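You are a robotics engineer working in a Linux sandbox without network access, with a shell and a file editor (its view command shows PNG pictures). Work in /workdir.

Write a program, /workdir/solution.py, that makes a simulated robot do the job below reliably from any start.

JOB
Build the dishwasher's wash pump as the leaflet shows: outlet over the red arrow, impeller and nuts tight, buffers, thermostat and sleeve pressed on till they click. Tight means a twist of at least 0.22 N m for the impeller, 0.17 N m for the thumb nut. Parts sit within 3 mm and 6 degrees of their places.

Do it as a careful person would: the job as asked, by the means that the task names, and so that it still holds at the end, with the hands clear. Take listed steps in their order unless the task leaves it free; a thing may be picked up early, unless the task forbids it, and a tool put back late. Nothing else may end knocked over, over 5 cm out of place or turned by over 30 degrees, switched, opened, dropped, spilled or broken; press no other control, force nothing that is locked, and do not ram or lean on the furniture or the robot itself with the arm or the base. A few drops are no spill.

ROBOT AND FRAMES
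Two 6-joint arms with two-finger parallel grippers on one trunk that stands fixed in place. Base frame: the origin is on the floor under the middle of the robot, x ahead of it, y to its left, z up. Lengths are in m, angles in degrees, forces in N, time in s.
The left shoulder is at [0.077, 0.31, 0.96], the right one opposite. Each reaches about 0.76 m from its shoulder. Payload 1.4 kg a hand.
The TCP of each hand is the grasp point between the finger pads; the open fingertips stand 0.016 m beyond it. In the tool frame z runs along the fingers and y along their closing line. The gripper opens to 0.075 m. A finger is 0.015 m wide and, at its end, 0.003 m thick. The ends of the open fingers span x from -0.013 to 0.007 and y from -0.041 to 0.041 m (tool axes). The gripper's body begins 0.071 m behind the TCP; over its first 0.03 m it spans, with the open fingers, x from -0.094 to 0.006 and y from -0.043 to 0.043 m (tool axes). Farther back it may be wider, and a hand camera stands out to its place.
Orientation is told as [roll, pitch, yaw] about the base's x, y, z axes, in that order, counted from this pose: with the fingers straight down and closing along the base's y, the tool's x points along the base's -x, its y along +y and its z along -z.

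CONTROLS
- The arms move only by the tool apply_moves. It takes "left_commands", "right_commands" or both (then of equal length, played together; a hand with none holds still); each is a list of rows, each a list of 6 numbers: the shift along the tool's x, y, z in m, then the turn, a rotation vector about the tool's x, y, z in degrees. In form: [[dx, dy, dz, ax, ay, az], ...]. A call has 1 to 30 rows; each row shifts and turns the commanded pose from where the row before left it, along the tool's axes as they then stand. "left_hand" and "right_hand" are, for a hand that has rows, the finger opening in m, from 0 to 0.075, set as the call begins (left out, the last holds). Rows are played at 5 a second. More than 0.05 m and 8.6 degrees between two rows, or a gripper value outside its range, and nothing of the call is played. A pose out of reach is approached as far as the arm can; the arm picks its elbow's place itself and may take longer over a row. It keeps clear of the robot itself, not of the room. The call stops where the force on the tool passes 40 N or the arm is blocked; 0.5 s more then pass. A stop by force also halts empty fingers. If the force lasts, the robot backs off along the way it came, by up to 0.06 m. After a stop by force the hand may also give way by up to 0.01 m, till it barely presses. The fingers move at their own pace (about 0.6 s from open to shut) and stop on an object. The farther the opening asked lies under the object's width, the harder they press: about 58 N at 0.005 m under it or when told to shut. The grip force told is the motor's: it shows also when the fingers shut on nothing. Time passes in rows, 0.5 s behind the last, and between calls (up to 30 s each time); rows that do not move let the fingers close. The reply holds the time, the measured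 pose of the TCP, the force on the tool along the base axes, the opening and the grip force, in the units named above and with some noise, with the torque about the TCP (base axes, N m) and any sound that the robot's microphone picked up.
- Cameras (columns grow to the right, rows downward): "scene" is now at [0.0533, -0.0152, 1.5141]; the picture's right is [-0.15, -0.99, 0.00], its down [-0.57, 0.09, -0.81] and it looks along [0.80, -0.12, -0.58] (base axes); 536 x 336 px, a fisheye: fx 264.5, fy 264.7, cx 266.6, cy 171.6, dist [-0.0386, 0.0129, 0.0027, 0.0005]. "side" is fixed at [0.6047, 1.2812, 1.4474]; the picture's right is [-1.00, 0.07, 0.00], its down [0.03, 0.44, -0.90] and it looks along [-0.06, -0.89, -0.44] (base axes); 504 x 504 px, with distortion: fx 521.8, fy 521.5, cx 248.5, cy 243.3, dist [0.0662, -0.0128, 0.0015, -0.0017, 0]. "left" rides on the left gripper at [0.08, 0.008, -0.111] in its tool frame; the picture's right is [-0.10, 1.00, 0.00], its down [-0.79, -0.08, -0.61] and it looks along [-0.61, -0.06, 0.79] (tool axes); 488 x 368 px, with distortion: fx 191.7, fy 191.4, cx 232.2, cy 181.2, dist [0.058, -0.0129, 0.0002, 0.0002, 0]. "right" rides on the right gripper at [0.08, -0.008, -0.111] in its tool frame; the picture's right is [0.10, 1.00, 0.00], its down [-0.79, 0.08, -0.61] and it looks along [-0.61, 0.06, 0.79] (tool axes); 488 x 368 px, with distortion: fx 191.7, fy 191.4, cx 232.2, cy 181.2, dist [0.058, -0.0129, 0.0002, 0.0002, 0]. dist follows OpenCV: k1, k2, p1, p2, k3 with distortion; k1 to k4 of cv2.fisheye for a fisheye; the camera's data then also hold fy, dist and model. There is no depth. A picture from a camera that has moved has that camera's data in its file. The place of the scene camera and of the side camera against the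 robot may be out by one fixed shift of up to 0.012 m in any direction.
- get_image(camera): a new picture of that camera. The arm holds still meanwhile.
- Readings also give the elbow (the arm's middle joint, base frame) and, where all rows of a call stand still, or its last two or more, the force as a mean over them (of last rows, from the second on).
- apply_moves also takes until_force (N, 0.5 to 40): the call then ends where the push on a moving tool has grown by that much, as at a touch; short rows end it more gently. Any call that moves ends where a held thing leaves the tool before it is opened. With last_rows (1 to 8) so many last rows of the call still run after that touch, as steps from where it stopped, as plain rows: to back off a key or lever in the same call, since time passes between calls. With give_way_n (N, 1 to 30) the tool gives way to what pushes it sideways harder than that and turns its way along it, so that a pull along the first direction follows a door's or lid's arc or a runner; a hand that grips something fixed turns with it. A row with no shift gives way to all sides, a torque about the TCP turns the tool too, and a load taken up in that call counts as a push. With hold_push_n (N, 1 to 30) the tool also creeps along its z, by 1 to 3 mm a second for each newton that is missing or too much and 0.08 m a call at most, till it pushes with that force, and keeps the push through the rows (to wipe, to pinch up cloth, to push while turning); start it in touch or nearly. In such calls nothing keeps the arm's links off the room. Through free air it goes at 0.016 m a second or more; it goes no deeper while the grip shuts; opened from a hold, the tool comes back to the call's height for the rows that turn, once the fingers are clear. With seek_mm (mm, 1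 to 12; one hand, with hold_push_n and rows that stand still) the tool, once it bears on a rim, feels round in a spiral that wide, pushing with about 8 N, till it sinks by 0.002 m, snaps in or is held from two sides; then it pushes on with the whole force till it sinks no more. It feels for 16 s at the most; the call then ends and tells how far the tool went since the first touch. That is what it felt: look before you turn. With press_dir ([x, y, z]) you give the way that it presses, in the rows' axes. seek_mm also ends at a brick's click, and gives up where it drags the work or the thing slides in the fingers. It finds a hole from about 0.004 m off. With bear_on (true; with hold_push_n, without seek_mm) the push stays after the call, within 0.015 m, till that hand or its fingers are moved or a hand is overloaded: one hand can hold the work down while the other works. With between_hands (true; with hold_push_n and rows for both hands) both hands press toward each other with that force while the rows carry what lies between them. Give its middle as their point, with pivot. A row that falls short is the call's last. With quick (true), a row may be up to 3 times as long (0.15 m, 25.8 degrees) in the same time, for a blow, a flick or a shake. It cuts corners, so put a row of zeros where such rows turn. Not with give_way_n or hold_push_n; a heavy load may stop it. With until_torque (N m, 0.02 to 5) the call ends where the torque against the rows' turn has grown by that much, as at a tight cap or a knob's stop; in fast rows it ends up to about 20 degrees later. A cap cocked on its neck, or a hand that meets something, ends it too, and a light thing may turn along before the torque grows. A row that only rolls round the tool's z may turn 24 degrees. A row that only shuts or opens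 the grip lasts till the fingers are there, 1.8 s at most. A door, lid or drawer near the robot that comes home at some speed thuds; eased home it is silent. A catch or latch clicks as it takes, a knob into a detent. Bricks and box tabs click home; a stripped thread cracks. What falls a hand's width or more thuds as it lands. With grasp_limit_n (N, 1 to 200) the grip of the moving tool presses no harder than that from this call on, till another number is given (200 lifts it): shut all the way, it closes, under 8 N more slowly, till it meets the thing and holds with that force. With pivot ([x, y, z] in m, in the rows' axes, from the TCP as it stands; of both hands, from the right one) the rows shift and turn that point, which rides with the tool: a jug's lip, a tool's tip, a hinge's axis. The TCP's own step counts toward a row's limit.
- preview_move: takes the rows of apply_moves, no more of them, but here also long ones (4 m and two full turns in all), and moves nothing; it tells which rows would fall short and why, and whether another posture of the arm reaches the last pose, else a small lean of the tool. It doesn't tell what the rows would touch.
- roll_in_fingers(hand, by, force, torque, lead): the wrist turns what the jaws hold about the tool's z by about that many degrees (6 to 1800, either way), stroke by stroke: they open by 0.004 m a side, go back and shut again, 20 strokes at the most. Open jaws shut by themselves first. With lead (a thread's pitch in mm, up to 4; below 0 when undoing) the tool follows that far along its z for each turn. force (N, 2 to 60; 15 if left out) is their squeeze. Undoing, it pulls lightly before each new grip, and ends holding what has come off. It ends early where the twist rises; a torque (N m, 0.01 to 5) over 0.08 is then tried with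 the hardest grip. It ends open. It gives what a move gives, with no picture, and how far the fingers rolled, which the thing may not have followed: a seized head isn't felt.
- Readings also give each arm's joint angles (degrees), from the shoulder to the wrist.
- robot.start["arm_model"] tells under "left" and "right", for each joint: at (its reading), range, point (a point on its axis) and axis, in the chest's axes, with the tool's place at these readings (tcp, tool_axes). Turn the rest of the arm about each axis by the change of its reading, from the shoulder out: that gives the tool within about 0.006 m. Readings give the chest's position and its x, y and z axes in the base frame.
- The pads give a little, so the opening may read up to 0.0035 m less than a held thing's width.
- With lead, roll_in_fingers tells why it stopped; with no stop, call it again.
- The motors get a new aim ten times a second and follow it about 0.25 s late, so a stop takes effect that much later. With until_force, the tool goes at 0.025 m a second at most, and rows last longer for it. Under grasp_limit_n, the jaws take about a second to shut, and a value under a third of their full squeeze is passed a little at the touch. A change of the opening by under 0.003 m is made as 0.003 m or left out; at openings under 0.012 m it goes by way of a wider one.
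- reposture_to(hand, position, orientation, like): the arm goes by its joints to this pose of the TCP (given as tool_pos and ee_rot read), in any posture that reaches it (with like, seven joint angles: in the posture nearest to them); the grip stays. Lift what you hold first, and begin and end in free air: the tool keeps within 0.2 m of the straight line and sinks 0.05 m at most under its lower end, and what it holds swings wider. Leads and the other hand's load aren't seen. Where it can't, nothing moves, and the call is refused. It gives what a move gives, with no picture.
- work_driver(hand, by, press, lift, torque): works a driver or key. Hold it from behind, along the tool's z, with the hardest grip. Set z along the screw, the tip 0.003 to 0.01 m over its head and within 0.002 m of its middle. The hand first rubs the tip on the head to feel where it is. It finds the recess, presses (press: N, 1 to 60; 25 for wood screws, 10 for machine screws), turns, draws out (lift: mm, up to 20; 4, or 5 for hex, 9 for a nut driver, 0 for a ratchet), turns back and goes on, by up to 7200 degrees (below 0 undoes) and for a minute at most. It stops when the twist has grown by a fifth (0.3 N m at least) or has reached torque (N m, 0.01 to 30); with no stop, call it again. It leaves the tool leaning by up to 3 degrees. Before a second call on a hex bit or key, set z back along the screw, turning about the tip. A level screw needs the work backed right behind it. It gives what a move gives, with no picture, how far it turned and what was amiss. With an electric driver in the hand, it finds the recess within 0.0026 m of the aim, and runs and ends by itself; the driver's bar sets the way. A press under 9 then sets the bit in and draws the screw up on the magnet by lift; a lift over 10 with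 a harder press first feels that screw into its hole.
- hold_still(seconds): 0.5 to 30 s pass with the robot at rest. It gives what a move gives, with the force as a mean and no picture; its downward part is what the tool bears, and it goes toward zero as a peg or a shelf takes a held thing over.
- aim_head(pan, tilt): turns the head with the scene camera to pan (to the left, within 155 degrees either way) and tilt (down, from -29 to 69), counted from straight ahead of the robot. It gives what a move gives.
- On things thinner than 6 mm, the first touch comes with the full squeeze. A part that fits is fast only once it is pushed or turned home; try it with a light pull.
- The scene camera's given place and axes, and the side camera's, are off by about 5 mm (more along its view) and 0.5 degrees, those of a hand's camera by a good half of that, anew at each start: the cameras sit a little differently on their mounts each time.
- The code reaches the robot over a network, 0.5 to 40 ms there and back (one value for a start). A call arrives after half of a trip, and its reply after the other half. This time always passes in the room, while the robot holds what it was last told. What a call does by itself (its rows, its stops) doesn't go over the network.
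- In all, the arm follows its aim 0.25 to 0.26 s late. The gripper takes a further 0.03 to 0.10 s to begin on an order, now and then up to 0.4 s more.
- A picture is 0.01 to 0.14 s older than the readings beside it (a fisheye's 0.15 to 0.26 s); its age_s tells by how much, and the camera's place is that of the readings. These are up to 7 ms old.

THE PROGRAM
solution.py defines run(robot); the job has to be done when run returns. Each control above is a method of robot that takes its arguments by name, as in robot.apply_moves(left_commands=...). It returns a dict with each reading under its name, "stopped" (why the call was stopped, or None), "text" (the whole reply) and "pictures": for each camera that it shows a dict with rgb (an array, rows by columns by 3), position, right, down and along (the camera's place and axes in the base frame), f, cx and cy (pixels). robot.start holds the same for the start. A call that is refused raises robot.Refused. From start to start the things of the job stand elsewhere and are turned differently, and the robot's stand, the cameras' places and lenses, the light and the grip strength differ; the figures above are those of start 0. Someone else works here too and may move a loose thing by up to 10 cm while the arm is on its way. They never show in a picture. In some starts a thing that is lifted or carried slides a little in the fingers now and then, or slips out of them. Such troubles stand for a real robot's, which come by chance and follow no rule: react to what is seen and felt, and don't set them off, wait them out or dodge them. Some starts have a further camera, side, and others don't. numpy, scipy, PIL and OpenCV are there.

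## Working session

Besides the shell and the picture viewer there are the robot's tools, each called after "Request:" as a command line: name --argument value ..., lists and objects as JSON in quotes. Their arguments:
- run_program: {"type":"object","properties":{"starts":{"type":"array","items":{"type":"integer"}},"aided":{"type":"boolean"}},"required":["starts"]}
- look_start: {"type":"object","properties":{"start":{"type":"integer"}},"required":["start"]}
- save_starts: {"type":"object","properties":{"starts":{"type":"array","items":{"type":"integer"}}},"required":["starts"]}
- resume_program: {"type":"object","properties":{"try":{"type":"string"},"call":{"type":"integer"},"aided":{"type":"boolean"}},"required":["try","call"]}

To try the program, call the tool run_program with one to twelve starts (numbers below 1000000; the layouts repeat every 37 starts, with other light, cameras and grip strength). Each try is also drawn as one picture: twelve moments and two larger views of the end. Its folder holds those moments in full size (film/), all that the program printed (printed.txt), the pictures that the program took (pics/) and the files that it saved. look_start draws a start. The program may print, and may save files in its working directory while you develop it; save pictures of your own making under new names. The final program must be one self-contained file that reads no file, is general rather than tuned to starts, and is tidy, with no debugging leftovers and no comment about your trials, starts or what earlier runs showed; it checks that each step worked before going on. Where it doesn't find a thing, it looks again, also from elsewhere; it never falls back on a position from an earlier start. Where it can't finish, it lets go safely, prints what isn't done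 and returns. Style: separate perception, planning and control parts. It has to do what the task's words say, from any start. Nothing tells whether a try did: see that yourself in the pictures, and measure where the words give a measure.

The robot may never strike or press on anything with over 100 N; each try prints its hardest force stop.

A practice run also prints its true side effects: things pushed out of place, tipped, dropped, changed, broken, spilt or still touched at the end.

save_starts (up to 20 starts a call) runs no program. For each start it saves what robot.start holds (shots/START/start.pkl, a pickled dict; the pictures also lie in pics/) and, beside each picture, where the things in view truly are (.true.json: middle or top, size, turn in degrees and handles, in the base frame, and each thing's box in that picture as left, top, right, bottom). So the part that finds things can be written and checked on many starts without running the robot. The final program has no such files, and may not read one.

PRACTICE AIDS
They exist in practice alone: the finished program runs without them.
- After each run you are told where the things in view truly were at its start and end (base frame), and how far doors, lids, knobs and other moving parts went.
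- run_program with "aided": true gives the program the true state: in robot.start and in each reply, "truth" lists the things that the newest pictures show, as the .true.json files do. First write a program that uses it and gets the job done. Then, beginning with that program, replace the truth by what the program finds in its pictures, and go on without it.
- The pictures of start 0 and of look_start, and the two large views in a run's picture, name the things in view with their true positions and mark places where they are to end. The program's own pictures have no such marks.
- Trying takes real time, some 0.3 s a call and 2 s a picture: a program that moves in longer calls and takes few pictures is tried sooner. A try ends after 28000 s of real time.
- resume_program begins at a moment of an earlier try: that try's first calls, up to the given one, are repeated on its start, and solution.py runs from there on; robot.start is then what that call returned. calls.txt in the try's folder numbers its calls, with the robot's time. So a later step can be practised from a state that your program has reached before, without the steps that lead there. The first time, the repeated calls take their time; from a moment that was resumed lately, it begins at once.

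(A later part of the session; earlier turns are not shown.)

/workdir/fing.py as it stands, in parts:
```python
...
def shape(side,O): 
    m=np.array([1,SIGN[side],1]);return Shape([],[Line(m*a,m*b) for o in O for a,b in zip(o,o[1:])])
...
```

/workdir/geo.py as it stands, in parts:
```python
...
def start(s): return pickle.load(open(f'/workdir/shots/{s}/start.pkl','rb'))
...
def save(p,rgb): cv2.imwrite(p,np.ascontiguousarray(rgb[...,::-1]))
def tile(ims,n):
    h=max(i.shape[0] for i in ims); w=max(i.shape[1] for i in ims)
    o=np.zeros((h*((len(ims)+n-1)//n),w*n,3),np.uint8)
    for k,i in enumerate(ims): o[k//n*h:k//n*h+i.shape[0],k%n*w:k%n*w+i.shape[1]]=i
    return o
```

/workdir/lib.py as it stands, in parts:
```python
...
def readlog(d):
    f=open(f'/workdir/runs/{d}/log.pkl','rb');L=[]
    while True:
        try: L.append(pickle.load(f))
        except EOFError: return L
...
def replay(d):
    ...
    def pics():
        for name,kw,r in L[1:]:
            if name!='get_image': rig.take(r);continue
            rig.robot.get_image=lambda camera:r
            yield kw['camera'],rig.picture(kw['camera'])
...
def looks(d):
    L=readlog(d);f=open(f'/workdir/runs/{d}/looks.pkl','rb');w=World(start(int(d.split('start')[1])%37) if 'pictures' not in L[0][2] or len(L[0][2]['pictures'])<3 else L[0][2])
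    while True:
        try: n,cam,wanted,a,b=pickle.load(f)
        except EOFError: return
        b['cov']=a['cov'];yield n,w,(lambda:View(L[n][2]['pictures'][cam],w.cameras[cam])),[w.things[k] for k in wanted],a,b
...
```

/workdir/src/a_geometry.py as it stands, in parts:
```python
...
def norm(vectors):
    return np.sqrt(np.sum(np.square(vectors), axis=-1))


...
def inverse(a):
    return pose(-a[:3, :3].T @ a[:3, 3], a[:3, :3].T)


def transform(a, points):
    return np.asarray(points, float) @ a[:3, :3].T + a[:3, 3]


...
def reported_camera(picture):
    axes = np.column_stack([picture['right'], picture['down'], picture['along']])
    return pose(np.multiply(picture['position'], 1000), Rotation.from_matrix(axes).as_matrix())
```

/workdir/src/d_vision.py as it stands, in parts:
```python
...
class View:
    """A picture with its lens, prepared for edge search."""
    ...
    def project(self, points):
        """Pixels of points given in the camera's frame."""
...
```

View /workdir/v/a.png

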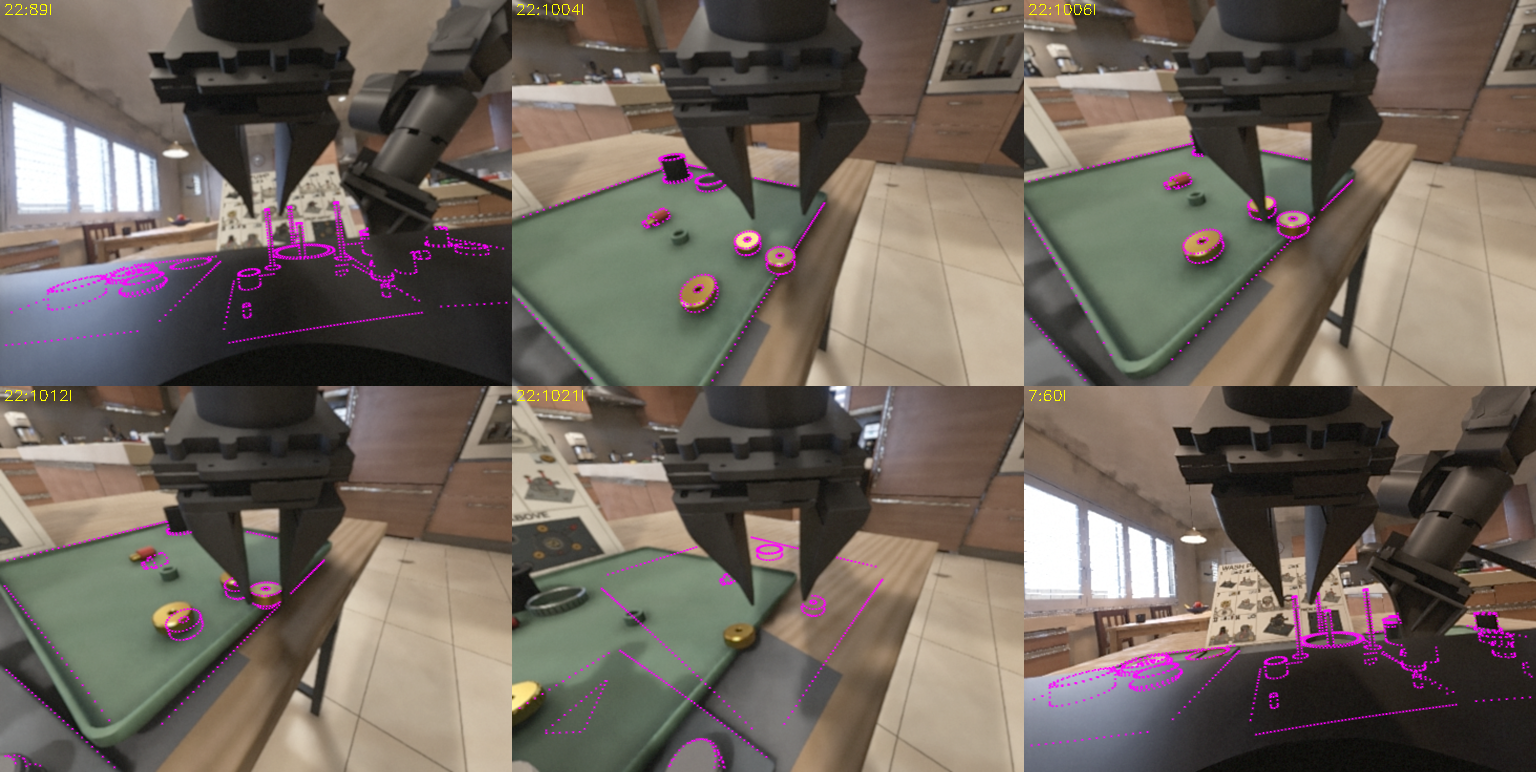

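```bash
cd /workdir; export OMP_NUM_THREADS=1 OPENBLAS_NUM_THREADS=1; cat > t1.py <<'E'
from lib import *
L=readlog('015_start22');S=start(0)
sc=[r['pictures']['scene'] for n,k,r in L if n=='get_image' and 'scene' in r['pictures']][0]
P=[S['pictures']['side'],sc,L[89][2]['pictures']['left']]
ims=[]
for p in P:
    v=View(p,None);C=reported_camera(p);im=cv2.resize((255*(p['rgb']/255)**.5).astype(np.uint8),None,fx=1.5,fy=1.5)
    for z,col in ((900,(255,0,0)),(950,(0,255,0))):
        for x in (0,100,200):
            for y in range(-400,401,100):
                c=transform(inverse(C),np.array([x,y,z]))
                if c[2]>.3*norm(c): u=v.project(c)*1.5;cv2.circle(im,(int(u[0]),int(u[1])),2+x//100,col,-1)
    ims.append(cv2.copyMakeBorder(im,0,756-im.shape[0],0,804-im.shape[1],0));print(C[:3,3])
save('v/a.png',tile(ims,2))
E
python t1.py
```

```text
[ 604.7 1281.2 1447.4]
[  25.7   -0.  1473.7]
[115.3 121.3 872.1]
```

View /workdir/v/a.png

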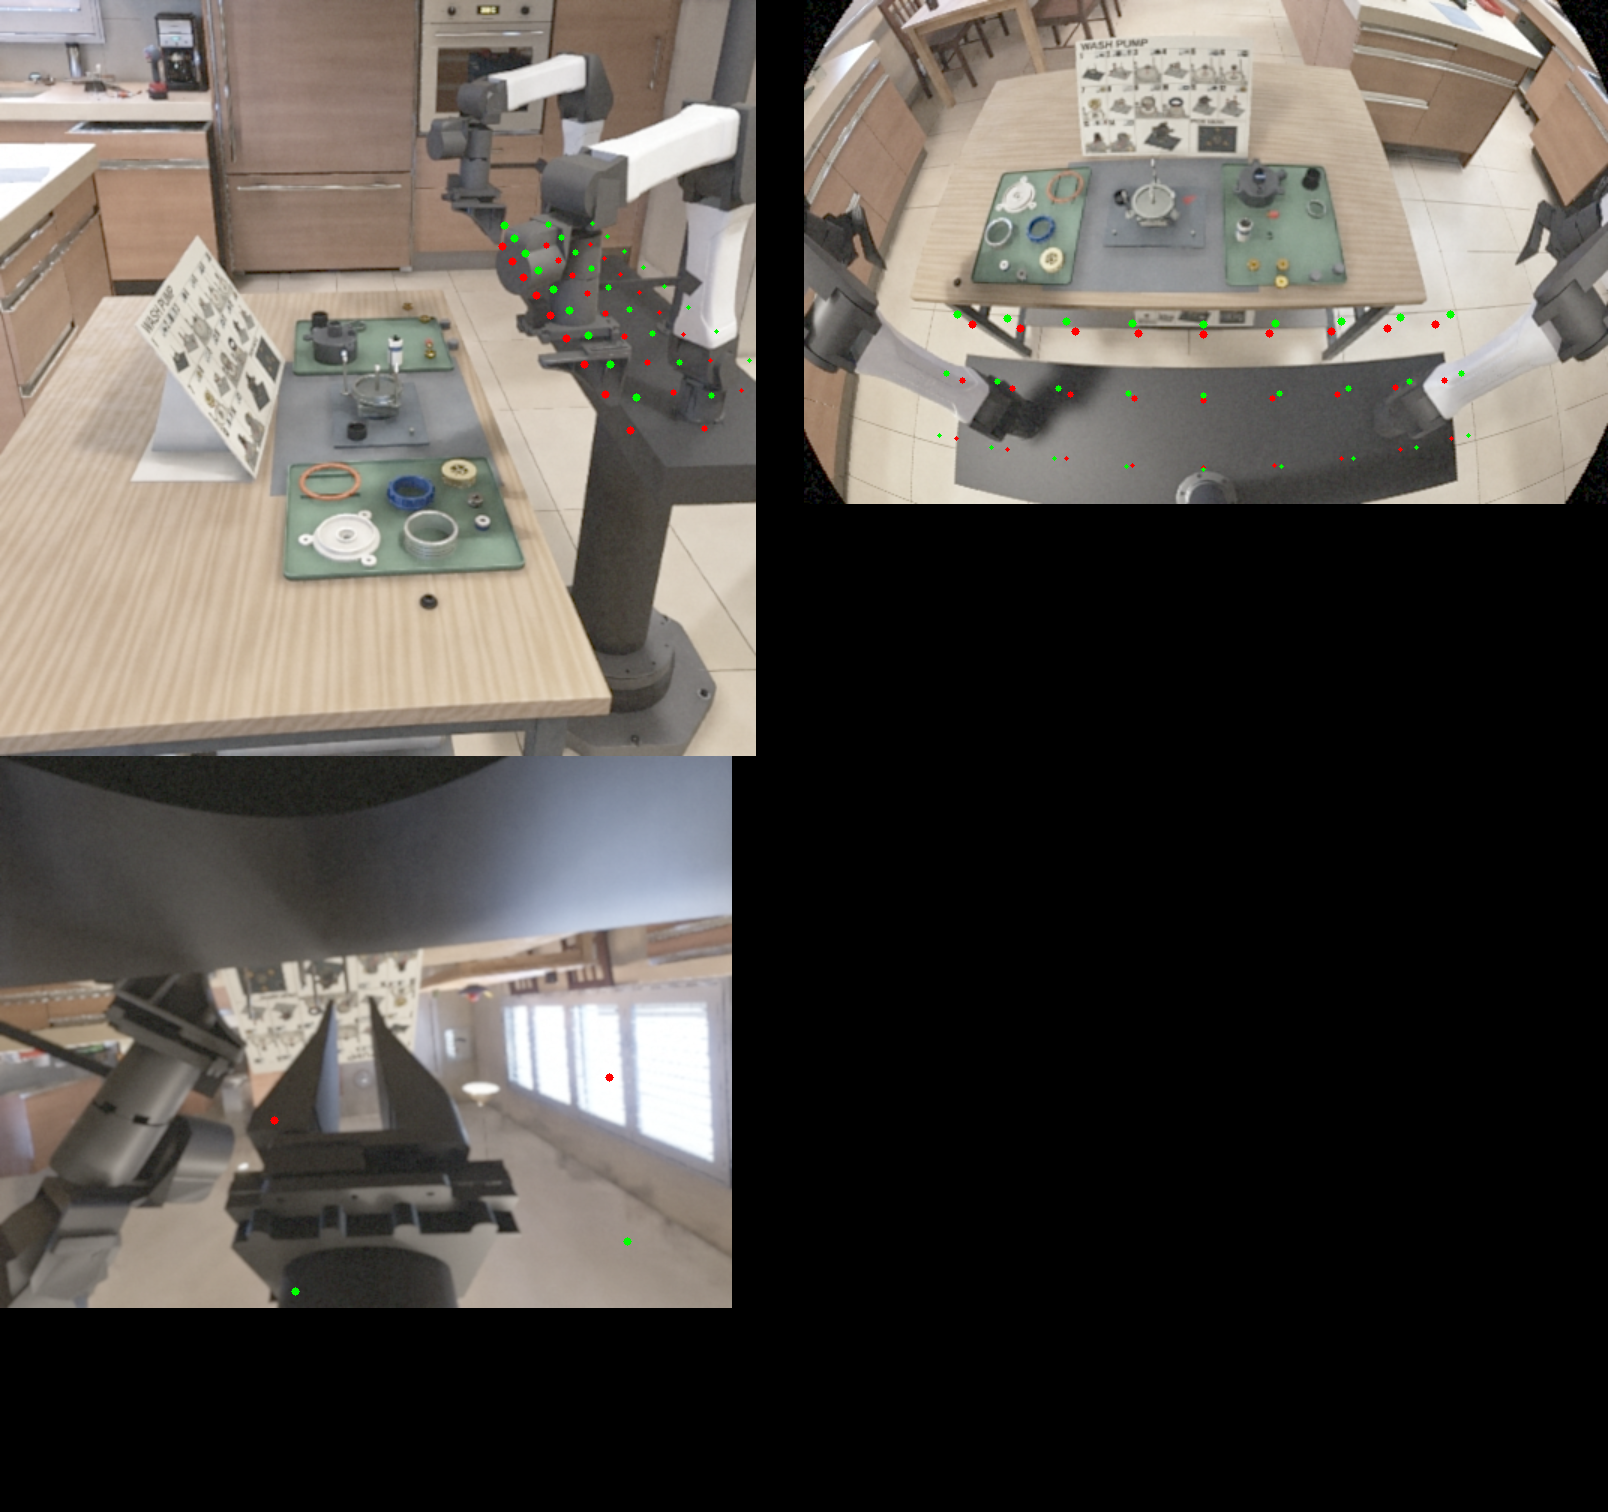

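```bash
cd /workdir; wc -l src/*.py; cat src/a_geometry.py src/b_models.py
```

```text
   207 src/a_geometry.py
   247 src/b_models.py
   219 src/c_world.py
   256 src/d_vision.py
    49 src/dev.py
   267 src/e_find.py
   411 src/f_plan.py
   160 src/g_control.py
   169 src/h_moves.py
   371 src/i_skills.py
   277 src/j_job.py
    61 src/xlib.py
  2694 total
"""Assembles the dishwasher's wash pump with two arms.

Lengths are in mm and angles in radians, except where a name or a comment says degrees.
Poses are 4 x 4 matrices; a twist is (shift of the origin, turn).

Parts of the file: geometry, models, perception, planning, control, skills, the job.
"""
import itertools
from collections import namedtuple

import cv2
import numpy as np
from scipy.spatial import ConvexHull, cKDTree
from scipy.spatial.transform import Rotation

# =============================================================================================
# Geometry and kinematics
# =============================================================================================

DEG = np.pi / 180
X, Y, Z = np.eye(3)
SIGN = {'left': 1, 'right': -1}
OTHER = {'left': 'right', 'right': 'left'}
FINGERS_DOWN = np.diag([-1., 1., -1.])
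JOINT_AXES = (Z, Y, Y, Y, X, Z)
LINKS = np.array([(20, 0, 0), (0, 0, 264), (245, 0, 60), (0, 0, -74), (0, 0, 0), (-44, 0, -166.3)])
JOINT_LOW = np.array([-130, -85, -60, -176, -86, -116]) * DEG
JOINT_HIGH = np.array([130, 100, 84, -3, 86, 116]) * DEG
STRETCH = 507.0  # from the shoulder to the wrist, with the elbow still a little bent


class Trouble(Exception):
    """A step did not work out."""


class Crowded(Trouble):
    """The robot found no room for a move."""


class Slipped(Trouble):
    """A held thing has left the fingers, or seems to have."""


class Lost(Trouble):
    """A thing is nowhere in sight."""


def norm(vectors):
    return np.sqrt(np.sum(np.square(vectors), axis=-1))


def skew(v):
    return np.array([[0, -v[2], v[1]], [v[2], 0, -v[0]], [-v[1], v[0], 0]])


def rotation(vector):
    return cv2.Rodrigues(np.array(vector, float))[0]


def rotation_vector(matrix):
    return Rotation.from_matrix(matrix).as_rotvec()


def pose(place=(0, 0, 0), axes=None):
    result = np.eye(4)
    result[:3, 3] = place
    if axes is not None:
        result[:3, :3] = axes
    return result


def turned(vector):
    return pose(axes=rotation(vector))


def inverse(a):
    return pose(-a[:3, :3].T @ a[:3, 3], a[:3, :3].T)


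def transform(a, points):
    return np.asarray(points, float) @ a[:3, :3].T + a[:3, 3]


def raised(a, height):
    return pose(Z * height) @ a


def between(a, b, share):
    turn = rotation_vector(b[:3, :3] @ a[:3, :3].T)
    return pose(a[:3, 3] + share * (b[:3, 3] - a[:3, 3]), rotation(turn * share) @ a[:3, :3])


def difference(goal, a):
    """Shift and turn that bring pose a to the goal."""
    return np.r_[goal[:3, 3] - a[:3, 3], rotation_vector(goal[:3, :3] @ a[:3, :3].T)]


def twist_at(point):
    """Matrix that expresses a twist as the shift of the given point and the turn."""
    result = np.eye(6)
    result[:3, 3:] = -skew(point)
    return result


def wrap(angle):
    return (angle + np.pi) % (2 * np.pi) - np.pi


def polar(radius, angle, height=0.):
    angle = np.asarray(angle, float)
    return np.stack([radius * np.cos(angle), radius * np.sin(angle), height + 0 * angle], -1)


def ring(radius, height=0., count=10):
    return polar(radius, np.arange(count) * 2 * np.pi / count, height)


def bearing(vector):
    return np.arctan2(vector[1], vector[0])


def tilt_of(a):
    return np.arccos(np.clip(a[2, 2], -1, 1))


def hand_axes(heading, lean):
    """Tool axes for fingers that point down and lean forward, toward the heading."""
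    return rotation(Z * heading) @ rotation(-Y * lean) @ FINGERS_DOWN


def shoulder(side):
    return np.array([60., 300. * SIGN[side], 960.])


def chain(side, q):
    """Tool pose, joint places and joint axes for joint angles q."""
    place, axes = shoulder(side), np.eye(3)
    places, directions = np.empty((6, 3)), np.empty((6, 3))
    for k in range(6):
        places[k], directions[k] = place, axes @ JOINT_AXES[k]
        axes = axes @ rotation(JOINT_AXES[k] * q[k])
        place = place + axes @ LINKS[k]
    return pose(place, axes @ FINGERS_DOWN), places, directions


def forward(side, q):
    return chain(side, q)[0]


def jacobian(side, q, point=None):
    """Shift of a point that rides with the tool (the TCP if none), and turn, for each joint."""
    tool, places, directions = chain(side, q)
    point = tool[:3, 3] if point is None else point
    return np.vstack([np.cross(directions, point - places).T, directions.T])


def solve_joints(side, tool):
    """Joint angles for a tool pose, and how far it lies inside the arm's range (about mm)."""
    axes = tool[:3, :3] @ FINGERS_DOWN
    wrist = tool[:3, 3] - axes @ LINKS[5] - shoulder(side)
    swing = bearing(wrist)
    axes = rotation(-Z * swing) @ axes
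    pitch, sway = np.arctan2(axes[0, 2], axes[2, 2]), -np.arcsin(np.clip(axes[1, 2], -1, 1))
    roll = bearing((rotation(Y * pitch) @ rotation(X * sway)).T @ axes[:, 0])
    out = np.hypot(*wrist[:2]) - LINKS[0, 0] - LINKS[3, 2] * np.sin(pitch)
    up = wrist[2] - LINKS[3, 2] * np.cos(pitch)
    upper, lower, span = norm(LINKS[1]), norm(LINKS[2]), np.hypot(out, up)
    bend = np.arccos(np.clip((span ** 2 - upper ** 2 - lower ** 2) / (2 * upper * lower), -1, 1))
    lift = np.arctan2(out, up) - np.arctan2(lower * np.sin(bend), upper + lower * np.cos(bend))
    elbow = bend - np.arctan2(LINKS[2, 0], LINKS[2, 2])
    q = np.array([swing, lift, elbow, pitch - lift - elbow, sway, roll])
    return q, min(STRETCH - span, np.min(np.minimum(q - JOINT_LOW, JOINT_HIGH - q)) / DEG)


def gravity_torques(side, q):
    """Rough torques (N m) that the arm's own weight puts on its joints."""
    tool, places, directions = chain(side, q)
    masses = ((1, (places[1] + places[2]) / 2, 1.0), (2, (places[2] + places[3]) / 2, 0.9),
              (2, places[3], 0.4), (5, transform(tool, (-30, 0, -130)), 1.1))
    torques = np.zeros(6)
    for last, centre, kilograms in masses:
        arm = centre - places[:last + 1]
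        axes = directions[:last + 1]
        torques[:last + 1] += kilograms * 9.81e-3 * (arm[:, 0] * axes[:, 1] - arm[:, 1] * axes[:, 0])
    return torques


def reported_tool(reply, side):
    axes = Rotation.from_euler('xyz', reply[side + '_ee_rot'], degrees=True).as_matrix()
    return pose(np.multiply(reply[side + '_tool_pos'], 1000), axes @ FINGERS_DOWN)


def reported_joints(reply, side):
    """Joint angles that agree best with both the rounded tool pose and the rounded angles."""
    a, s = reply[side + '_joint angles'], SIGN[side]
    q = np.array([-s * a[0], a[1], a[3] - 90, a[4] - 90, s * (a[5] - 90), s * a[6]]) * DEG
    weights = np.repeat([.6, 1 / DEG], 3)
    slope = jacobian(side, q) * weights[:, None]
    miss = difference(reported_tool(reply, side), forward(side, q)) * weights
    return q + np.linalg.solve(slope.T @ slope + np.eye(6) / DEG ** 2, slope.T @ miss)


def reported_camera(picture):
    axes = np.column_stack([picture['right'], picture['down'], picture['along']])
    return pose(np.multiply(picture['position'], 1000), Rotation.from_matrix(axes).as_matrix())


# =============================================================================================
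# Models of the parts, the bench and the gripper
# =============================================================================================

BEVEL = .2
# Edges that the cameras look for: T top outer, t top inner, B bottom outer, S side outline.
Tube = namedtuple('Tube', 'inner outer bottom top edges x y', defaults=('', 0., 0.))
# A line counts only from the side that `facing` points to, if that is given.
Line = namedtuple('Line', 'start end facing', defaults=(None,))


class Shape:
    """A rigid thing made of upright tubes and straight lines, standing on its own z = 0."""

    def __init__(self, tubes, lines=(), folds=0, limbs=()):
        self.tubes, self.lines = list(tubes), list(lines)
        self.limbs = limbs  # further shapes, each with its pose in this one
        self.folds = folds  # looks alike this many times in a full turn; 0 if it is round
        self.solids = np.array([t[:4] + t[5:] for t in self.tubes], float).reshape(-1, 6)
        self.cloud = self._surface_points()
        self.height = self.cloud[:, 2].max()
        self.radius = norm(self.cloud[:, :2]).max()
        self.middle = Z * self.height / 2

    def _surface_points(self, step=4.):
        points = []
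        for t in self.tubes:
            angles = np.linspace(0, 2 * np.pi, int(2 * np.pi * t.outer / step) + 5, endpoint=False)
            levels = np.linspace(t.top, t.bottom, int((t.top - t.bottom) / (2 * step)) + 2)
            rings = [(t.outer, z) for z in levels]
            rings += [(r, t.top) for r in np.arange(t.inner, t.outer - 1, 2 * step)]
            points += [polar(r, angles, z) + (t.x, t.y, 0) for r, z in rings]
        for line in self.lines:
            count = int(norm(np.subtract(line.end, line.start)) / step) + 2
            points.append(np.linspace(line.start, line.end, count))
        return np.concatenate(points + [transform(at, limb.cloud) for at, limb in self.limbs])

    def edges(self, eye, step):
        """Points and tangents along the edges as seen from the eye, `step` radians apart."""
        points, tangents = [np.empty((0, 3))], [np.empty((0, 3))]

        def add_line(start, end):
            start, along = np.array(start, float), np.subtract(end, start)
            sight = start + along / 2 - eye
            count = int(np.clip(norm(np.cross(along, sight)) / (sight @ sight) / step, 1, 60))
            points.append(start + np.outer((np.arange(count) + .5) / count, along))
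            tangents.append(np.tile(along / norm(along), (count, 1)))

        for t in self.tubes:
            centre = np.array([t.x, t.y, 0.])
            for mark, radius, z in (('T', t.outer, t.top - BEVEL), ('t', t.inner, t.top - BEVEL),
                                    ('B', t.outer, t.bottom + BEVEL)):
                if mark in t.edges:
                    count = np.clip(5.5 * radius / norm(centre + Z * z - eye) / step, 8, 120)
                    angles = np.linspace(0, 2 * np.pi, int(count), endpoint=False)
                    points.append(polar(radius, angles, z) + centre)
                    tangents.append(polar(1, angles + np.pi / 2))
            if 'S' in t.edges and norm((eye - centre)[:2]) > t.outer:
                spread = np.arccos(t.outer / norm((eye - centre)[:2]))
                for foot in polar(t.outer, bearing(eye - centre) + np.array([-spread, spread])):
                    add_line(centre + foot + Z * t.bottom, centre + foot + Z * t.top)
        for line in self.lines:
            if line.facing is None or (eye - line.start) @ line.facing > 0:
                add_line(line.start, line.end)
        for at, limb in self.limbs:
            own_points, own_tangents = limb.edges(transform(np.linalg.inv(at), eye), step)
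            points.append(transform(at, own_points))
            tangents.append(own_tangents @ at[:3, :3].T)
        return np.concatenate(points), np.concatenate(tangents)

    def on_outline(self, points, tangents, eye):
        """Which edge points have something else than this shape on one side, seen from the eye?"""
        rays = points - eye
        across = np.cross(rays, tangents)
        across *= 1.2 / (norm(across)[:, None] + 1e-9)
        return ~np.all([self.hides(eye + 2 * (rays + way * across), eye) for way in (1, -1)], axis=0)

    def hides(self, points, eye, skin=.35):
        """Which of the points does this shape hide from the eye?"""
        inner, outer, bottom, top, x, y = self.solids.T
        ray = eye - points
        rise = np.where(abs(ray[:, 2:]) < 1e-6, 1e-6, ray[:, 2:])
        low, high = (bottom + skin - points[:, 2:]) / rise, (top - skin - points[:, 2:]) / rise
        enter, leave = np.maximum(np.minimum(low, high), 0), np.minimum(np.maximum(low, high), 1)
        dx, dy = points[:, :1] - x, points[:, 1:2] - y
        a = ray[:, :1] ** 2 + ray[:, 1:2] ** 2 + 1e-9
        b, c = dx * ray[:, :1] + dy * ray[:, 1:2], dx ** 2 + dy ** 2
        nearest, first, last = ((a * s + 2 * b) * s + c for s in
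                                (np.minimum(np.maximum(-b / a, enter), leave), enter, leave))
        bore = np.where(inner > 0, (inner + skin) ** 2, -1)
        hidden = np.any((leave > enter) & (nearest < (outer - skin) ** 2)
                        & (np.maximum(first, last) > bore), axis=1)
        for at, limb in self.limbs:
            back = np.linalg.inv(at)
            hidden |= limb.hides(transform(back, points), transform(back, eye))
        return hidden

    def squashed(self, direction, ratio):
        return Shape([], limbs=[(pose(axes=np.eye(3) - (1 - ratio) * np.outer(direction, direction)), self)])


class Hull:
    """A convex piece of the gripper."""

    def __init__(self, corners):
        self.corners = np.array(corners, float)
        planes = np.unique(ConvexHull(self.corners).equations.round(5), axis=0)
        self.normals, self.offsets = planes[:, :3], planes[:, 3]

    def distance(self, points):
        return np.max(points @ self.normals.T + self.offsets, axis=1)

    def hides(self, points, eye, skin):
        start = points @ self.normals.T + self.offsets - skin
        end = self.normals @ eye + self.offsets - skin
        crossing = start / np.where(abs(start - end) < 1e-9, 1e-9, start - end)
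        enter = np.max(np.where(start > 0, np.where(end < 0, crossing, 2), 0), axis=1)
        leave = np.min(np.where((start <= 0) & (end > 0), crossing, 1), axis=1)
        return enter < leave


def box(xs, ys, zs):
    return Hull(list(itertools.product(xs, ys, zs)))


def slab_outline(half, bottom, top, corner):
    """The outline of a flat rectangular thing: the foot of near sides, the top of far ones."""
    lines = []
    for outward, along in ((X, Y), (-X, Y), (Y, X), (-Y, X)):
        middle, reach = outward * (*half, 0), along * (*half, 0) - along * corner
        lines += [Line(middle - reach + Z * z, middle + reach + Z * z, outward * way)
                  for z, way in ((bottom, 1), (top, -1))]
    return lines


TABLE_HEIGHT = 740.
TRAY_FLOOR, TRAY_RIM = 4., 10.7
TRAYS = {'left tray': (-6.5, 290.5, 0), 'right tray': (-6.5, -291., 0)}  # in the bench's frame
TRAY_HALF = (157.5, 129.)
TRAY_OUTLINE = slab_outline(TRAY_HALF, 0, TRAY_RIM, 12)
HOLDER = (-45.5, 31.)  # the thermostat's stand on the right tray
TABLE_FRONT, TABLE_SIDE = -205., 570.
LEAFLET_FOOT, LEAFLET_SIDE, LEAFLET_TOP = 165., 340., 280.

STUDS = [tuple(p[:2]) for p in polar(56., np.array([0, 120, 240]) * DEG)]
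PINS = [(-52., -85.7), (-52., 85.7)]
CUP, SOCKET = (40.2, 81.9), (-34., 0.)
ARROW = [(46.5, -56.7, 8.3), (53.3, -91.8, 8.3), (26.5, -68.3, 8.3)]
BASE_HALF, BASE_TOP = (80., 110.), 8.3
OUTLET = pose(Z * 29, rotation(Z * -60.5 * DEG) @ rotation(Y * 90 * DEG))

SHAPES = {
    'left tray': Shape([Tube(0, 20, TRAY_FLOOR, 12, '', 94.5, -72.5)], TRAY_OUTLINE, folds=1),
    'right tray': Shape([Tube(4, 7, TRAY_FLOOR, 14, '', *HOLDER)], TRAY_OUTLINE, folds=1),
    'motor': Shape(
        [Tube(38.2, 45, 48, 62, 'TtS'), Tube(0, 43, 8, 51), Tube(0, 4, 51, 102.7, 'TS'),
         Tube(15.6, 17, BASE_TOP, 29.1, 'TtBS', *CUP)]
        + [Tube(0, 3.9, BASE_TOP, 20.6, 'TBS', *pin) for pin in PINS]
        + [Tube(0, 9.5, 47.6, 51.7, 'T', *stud) for stud in STUDS]
        + [Tube(0, 2.47, 51.7, 128.1, 'TS', *stud) for stud in STUDS],
        slab_outline(BASE_HALF, 0, BASE_TOP, 4)
        + [Line(ARROW[k - 1], ARROW[k]) for k in range(3)], folds=1),
    'buffer': Shape([Tube(4.2, 11, 0, 1, 'B'), Tube(4.2, 11.7, 1, 5.5, 'TBS'), Tube(0, 11, 5.5, 12.7),
                     Tube(0, 11.2, 12.7, 16.5, 'TS'), Tube(0, 10, 16.5, 19.6, 'TS')]),
    'capacitor': Shape([Tube(0, 14, 0, 51.8, 'TBS'), Tube(0, 14, 31.8, 44, 'TB'),
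                        Tube(0, 11.9, 51, 51.9, 'T'), Tube(0, 5, 52, 60)]),
    'slinger': Shape([Tube(4.5, 12, 0, 3, 'TB'), Tube(4.5, 7.5, 3, 9, 'TtS')]),
    'seal plate': Shape(
        [Tube(5.1, 46.1, 0, 4.6, 'TtB'), Tube(37, 40, 4.5, 13.1, 'TtB'), Tube(38, 39, 13.1, 14),
         Tube(11, 14.9, 4.5, 10.2, 'Tt')]
        + [Tube(3.2, 9.55, 0, 4.45, 'TtB', *stud) for stud in STUDS], folds=3),
    'seal seat': Shape([Tube(4.9, 10.5, 0, 8.2, 'TBS'), Tube(4.9, 10.2, 8.2, 12.2, 'TtS')]),
    'spring seal': Shape([Tube(4.5, 11.5, 10.8, 14.2, 'TtBS'), Tube(4.5, 9.7, 0, 4, 'BS'),
                          Tube(4.5, 10.2, 4, 10.8), Tube(4.5, 11.2, 5, 9.8)]),
    'impeller': Shape([Tube(4.3, 26, 0, 4.2, 'TB'), Tube(15, 26, 13.9, 17.2, 'TtB'),
                       Tube(15, 22, 4.2, 13.9)]),
    'gasket': Shape([Tube(40.3, 45.5, 1.8, 2.2, 'Tt'), Tube(41.2, 44.7, 0, 4)]),
    'heater tube': Shape([Tube(32, 36, 0, 27.8, 'TtBS')]),
    'guide ring': Shape([Tube(28, 30.9, 0, 5.4, 'B'), Tube(28, 36, 5.4, 8.4, 'TB'),
                         Tube(28, 31.05, 8.4, 20.2, 'Tt')]),
    'housing': Shape(
        [Tube(0, 45.7, 0, 43.3, 'BS'), Tube(0, 46.05, 43.3, 47, 'T'), Tube(12.05, 14.5, 47, 74, 'TtBS'),
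         Tube(4.95, 6.9, 47, 61.1, 'tBS', *SOCKET)]
        + [Tube(3.4, 9.4, 40, 47.7, 'TtB', *stud) for stud in STUDS],
        folds=1, limbs=[(OUTLET, Shape([Tube(0, 13.1, 46, 76.8, 'TS')]))]),
    'nut': Shape([Tube(3.1, 12, 5, 14, 'TtBS'), Tube(3.1, 6.9, 0, 5, 'BS')]),
    'sleeve': Shape([Tube(15.7, 23, 0, 3.5, 'TB'), Tube(15.7, 18.9, 3.5, 39.6, 'TtS')]),
    'thermostat': Shape([Tube(0, 3.95, 0, 9, 'BS'), Tube(0, 7, 9, 25.6, 'TBS'), Tube(0, 4.5, 25.6, 27)]),
    'clamp ring': Shape([Tube(20, 22, 0, 11.9, 'TtBS')]),
}

# A ring of points on a part with its colour, and by how much (log) its brightness may vary.
Patch = namedtuple('Patch', 'radius height colour gloss', defaults=(.3,))
WHITE, BLACK, BRASS = (215, 203, 188), (28, 26, 23), (150, 105, 36)
PAINT = {
    'buffer': [Patch(5, 19.5, (112, 106, 106))],
    'capacitor': [Patch(12.8, 52, WHITE), Patch(9, 52, (60, 55, 55), .45)],
    'slinger': [Patch(9.3, 3, BLACK, .4)],
    'seal plate': [Patch(25, 4.5, WHITE)],
    'seal seat': [Patch(7.2, 12, (238, 228, 218), .2)],
    'spring seal': [Patch(8, 14, (138, 127, 113), .35)],
    'impeller': [Patch(20, 17, (225, 205, 148))],
    'gasket': [Patch(43, 3, (165, 85, 55), .4)],
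    'heater tube': [Patch(34, 28, (190, 182, 172), .35)],
    'guide ring': [Patch(29.5, 20, (55, 76, 120), .35)],
    'housing': [Patch(22, 47, (66, 62, 60))],
    'nut': [Patch(8, 14, BRASS, .5)],
    'sleeve': [Patch(15.8, 24, BLACK, .4)],
    'thermostat': [Patch(2.5, 17, (160, 52, 46), .4), Patch(.8, 4, (160, 120, 50), .6)],
    'clamp ring': [Patch(21, 12, (130, 128, 118), .5)],
}
DULL = {'slinger': .25, 'sleeve': .25, 'housing': .5}  # how well edges show inside a dark part's outline
PARTS = list(PAINT) + ['buffer', 'nut', 'nut']
GASKET_RAILS = 8.

FULL_OPENING = 75.
# Cuts through a finger: z, far x, near x, thickness.
FINGER_CUTS = [(16.5, -7, 6, 1.8), (6, -13, 7, 3.3), (-9, -22, 7, 4.8), (-27, -40, 7, 11),
               (-48, -93, 7, 22), (-71, -93, 7, 22)]
FINGER = [Hull([(x, y, z) for z, far, near, thick in FINGER_CUTS[a:b]
                for x in (far, near) for y in (0, thick)]) for a, b in ((0, 3), (2, 4), (3, 6))]
PALM = [box((-94, 8), (-50, 50), (-86, -63)),
        Hull([p + (-44, 0, 0) for z in (-86, -200) for p in polar(33, np.arange(8) * 45 * DEG, z)])]
CAMERA_MOUNT = [box((-14, 76), (-16, 16), (-130, -113)), box((72, 110), (-22, 22), (-135, -100))]
# The outline of the open fingers as the left hand's own camera sees it.
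FINGER_OUTLINES = [
    [(0.4, 37.89, 16.8), (-6.6, 37.99, 16.3), (-12.6, 37.42, 6.3), (-21.6, 37.2, -8.7), (-39.6, 38.69, -26.7)],
    [(6.9, 39.36, 15.3), (6.9, 43.45, -8.2), (6.9, 46.84, -19.2), (6.9, 54.09, -36.0)],
    [(3.4, -37.99, 16.8), (-6.6, -38.04, 16.3), (-12.6, -37.35, 6.3), (-21.6, -36.83, -8.7), (-39.6, -38.47, -26.7)],
    [(6.9, -39.28, 15.3), (6.9, -43.36, -8.2), (6.9, -46.87, -19.2), (6.9, -54.09, -36.0)],
    [(5.4, 6.6, -63.2), (5.4, 21.6, -63.2)],
    [(6.4, -2.4, -74.1), (6.4, -15.4, -74.1)]]


def finger_outline(side):
    mirror = np.array([1, SIGN[side], 1])
    return Shape([], [Line(mirror * a, mirror * b) for outline in FINGER_OUTLINES
                      for a, b in zip(outline, outline[1:])])


def gripper_pieces(opening, with_camera=True):
    """The gripper's hulls, each with the pose that takes tool coordinates into its own."""
    fingers = [(hull, pose(-Y * opening / 2, np.diag([1, s, 1])))
               for s in (1, -1) for hull in FINGER]
    return fingers + [(hull, pose()) for hull in PALM + CAMERA_MOUNT * with_camera]
```

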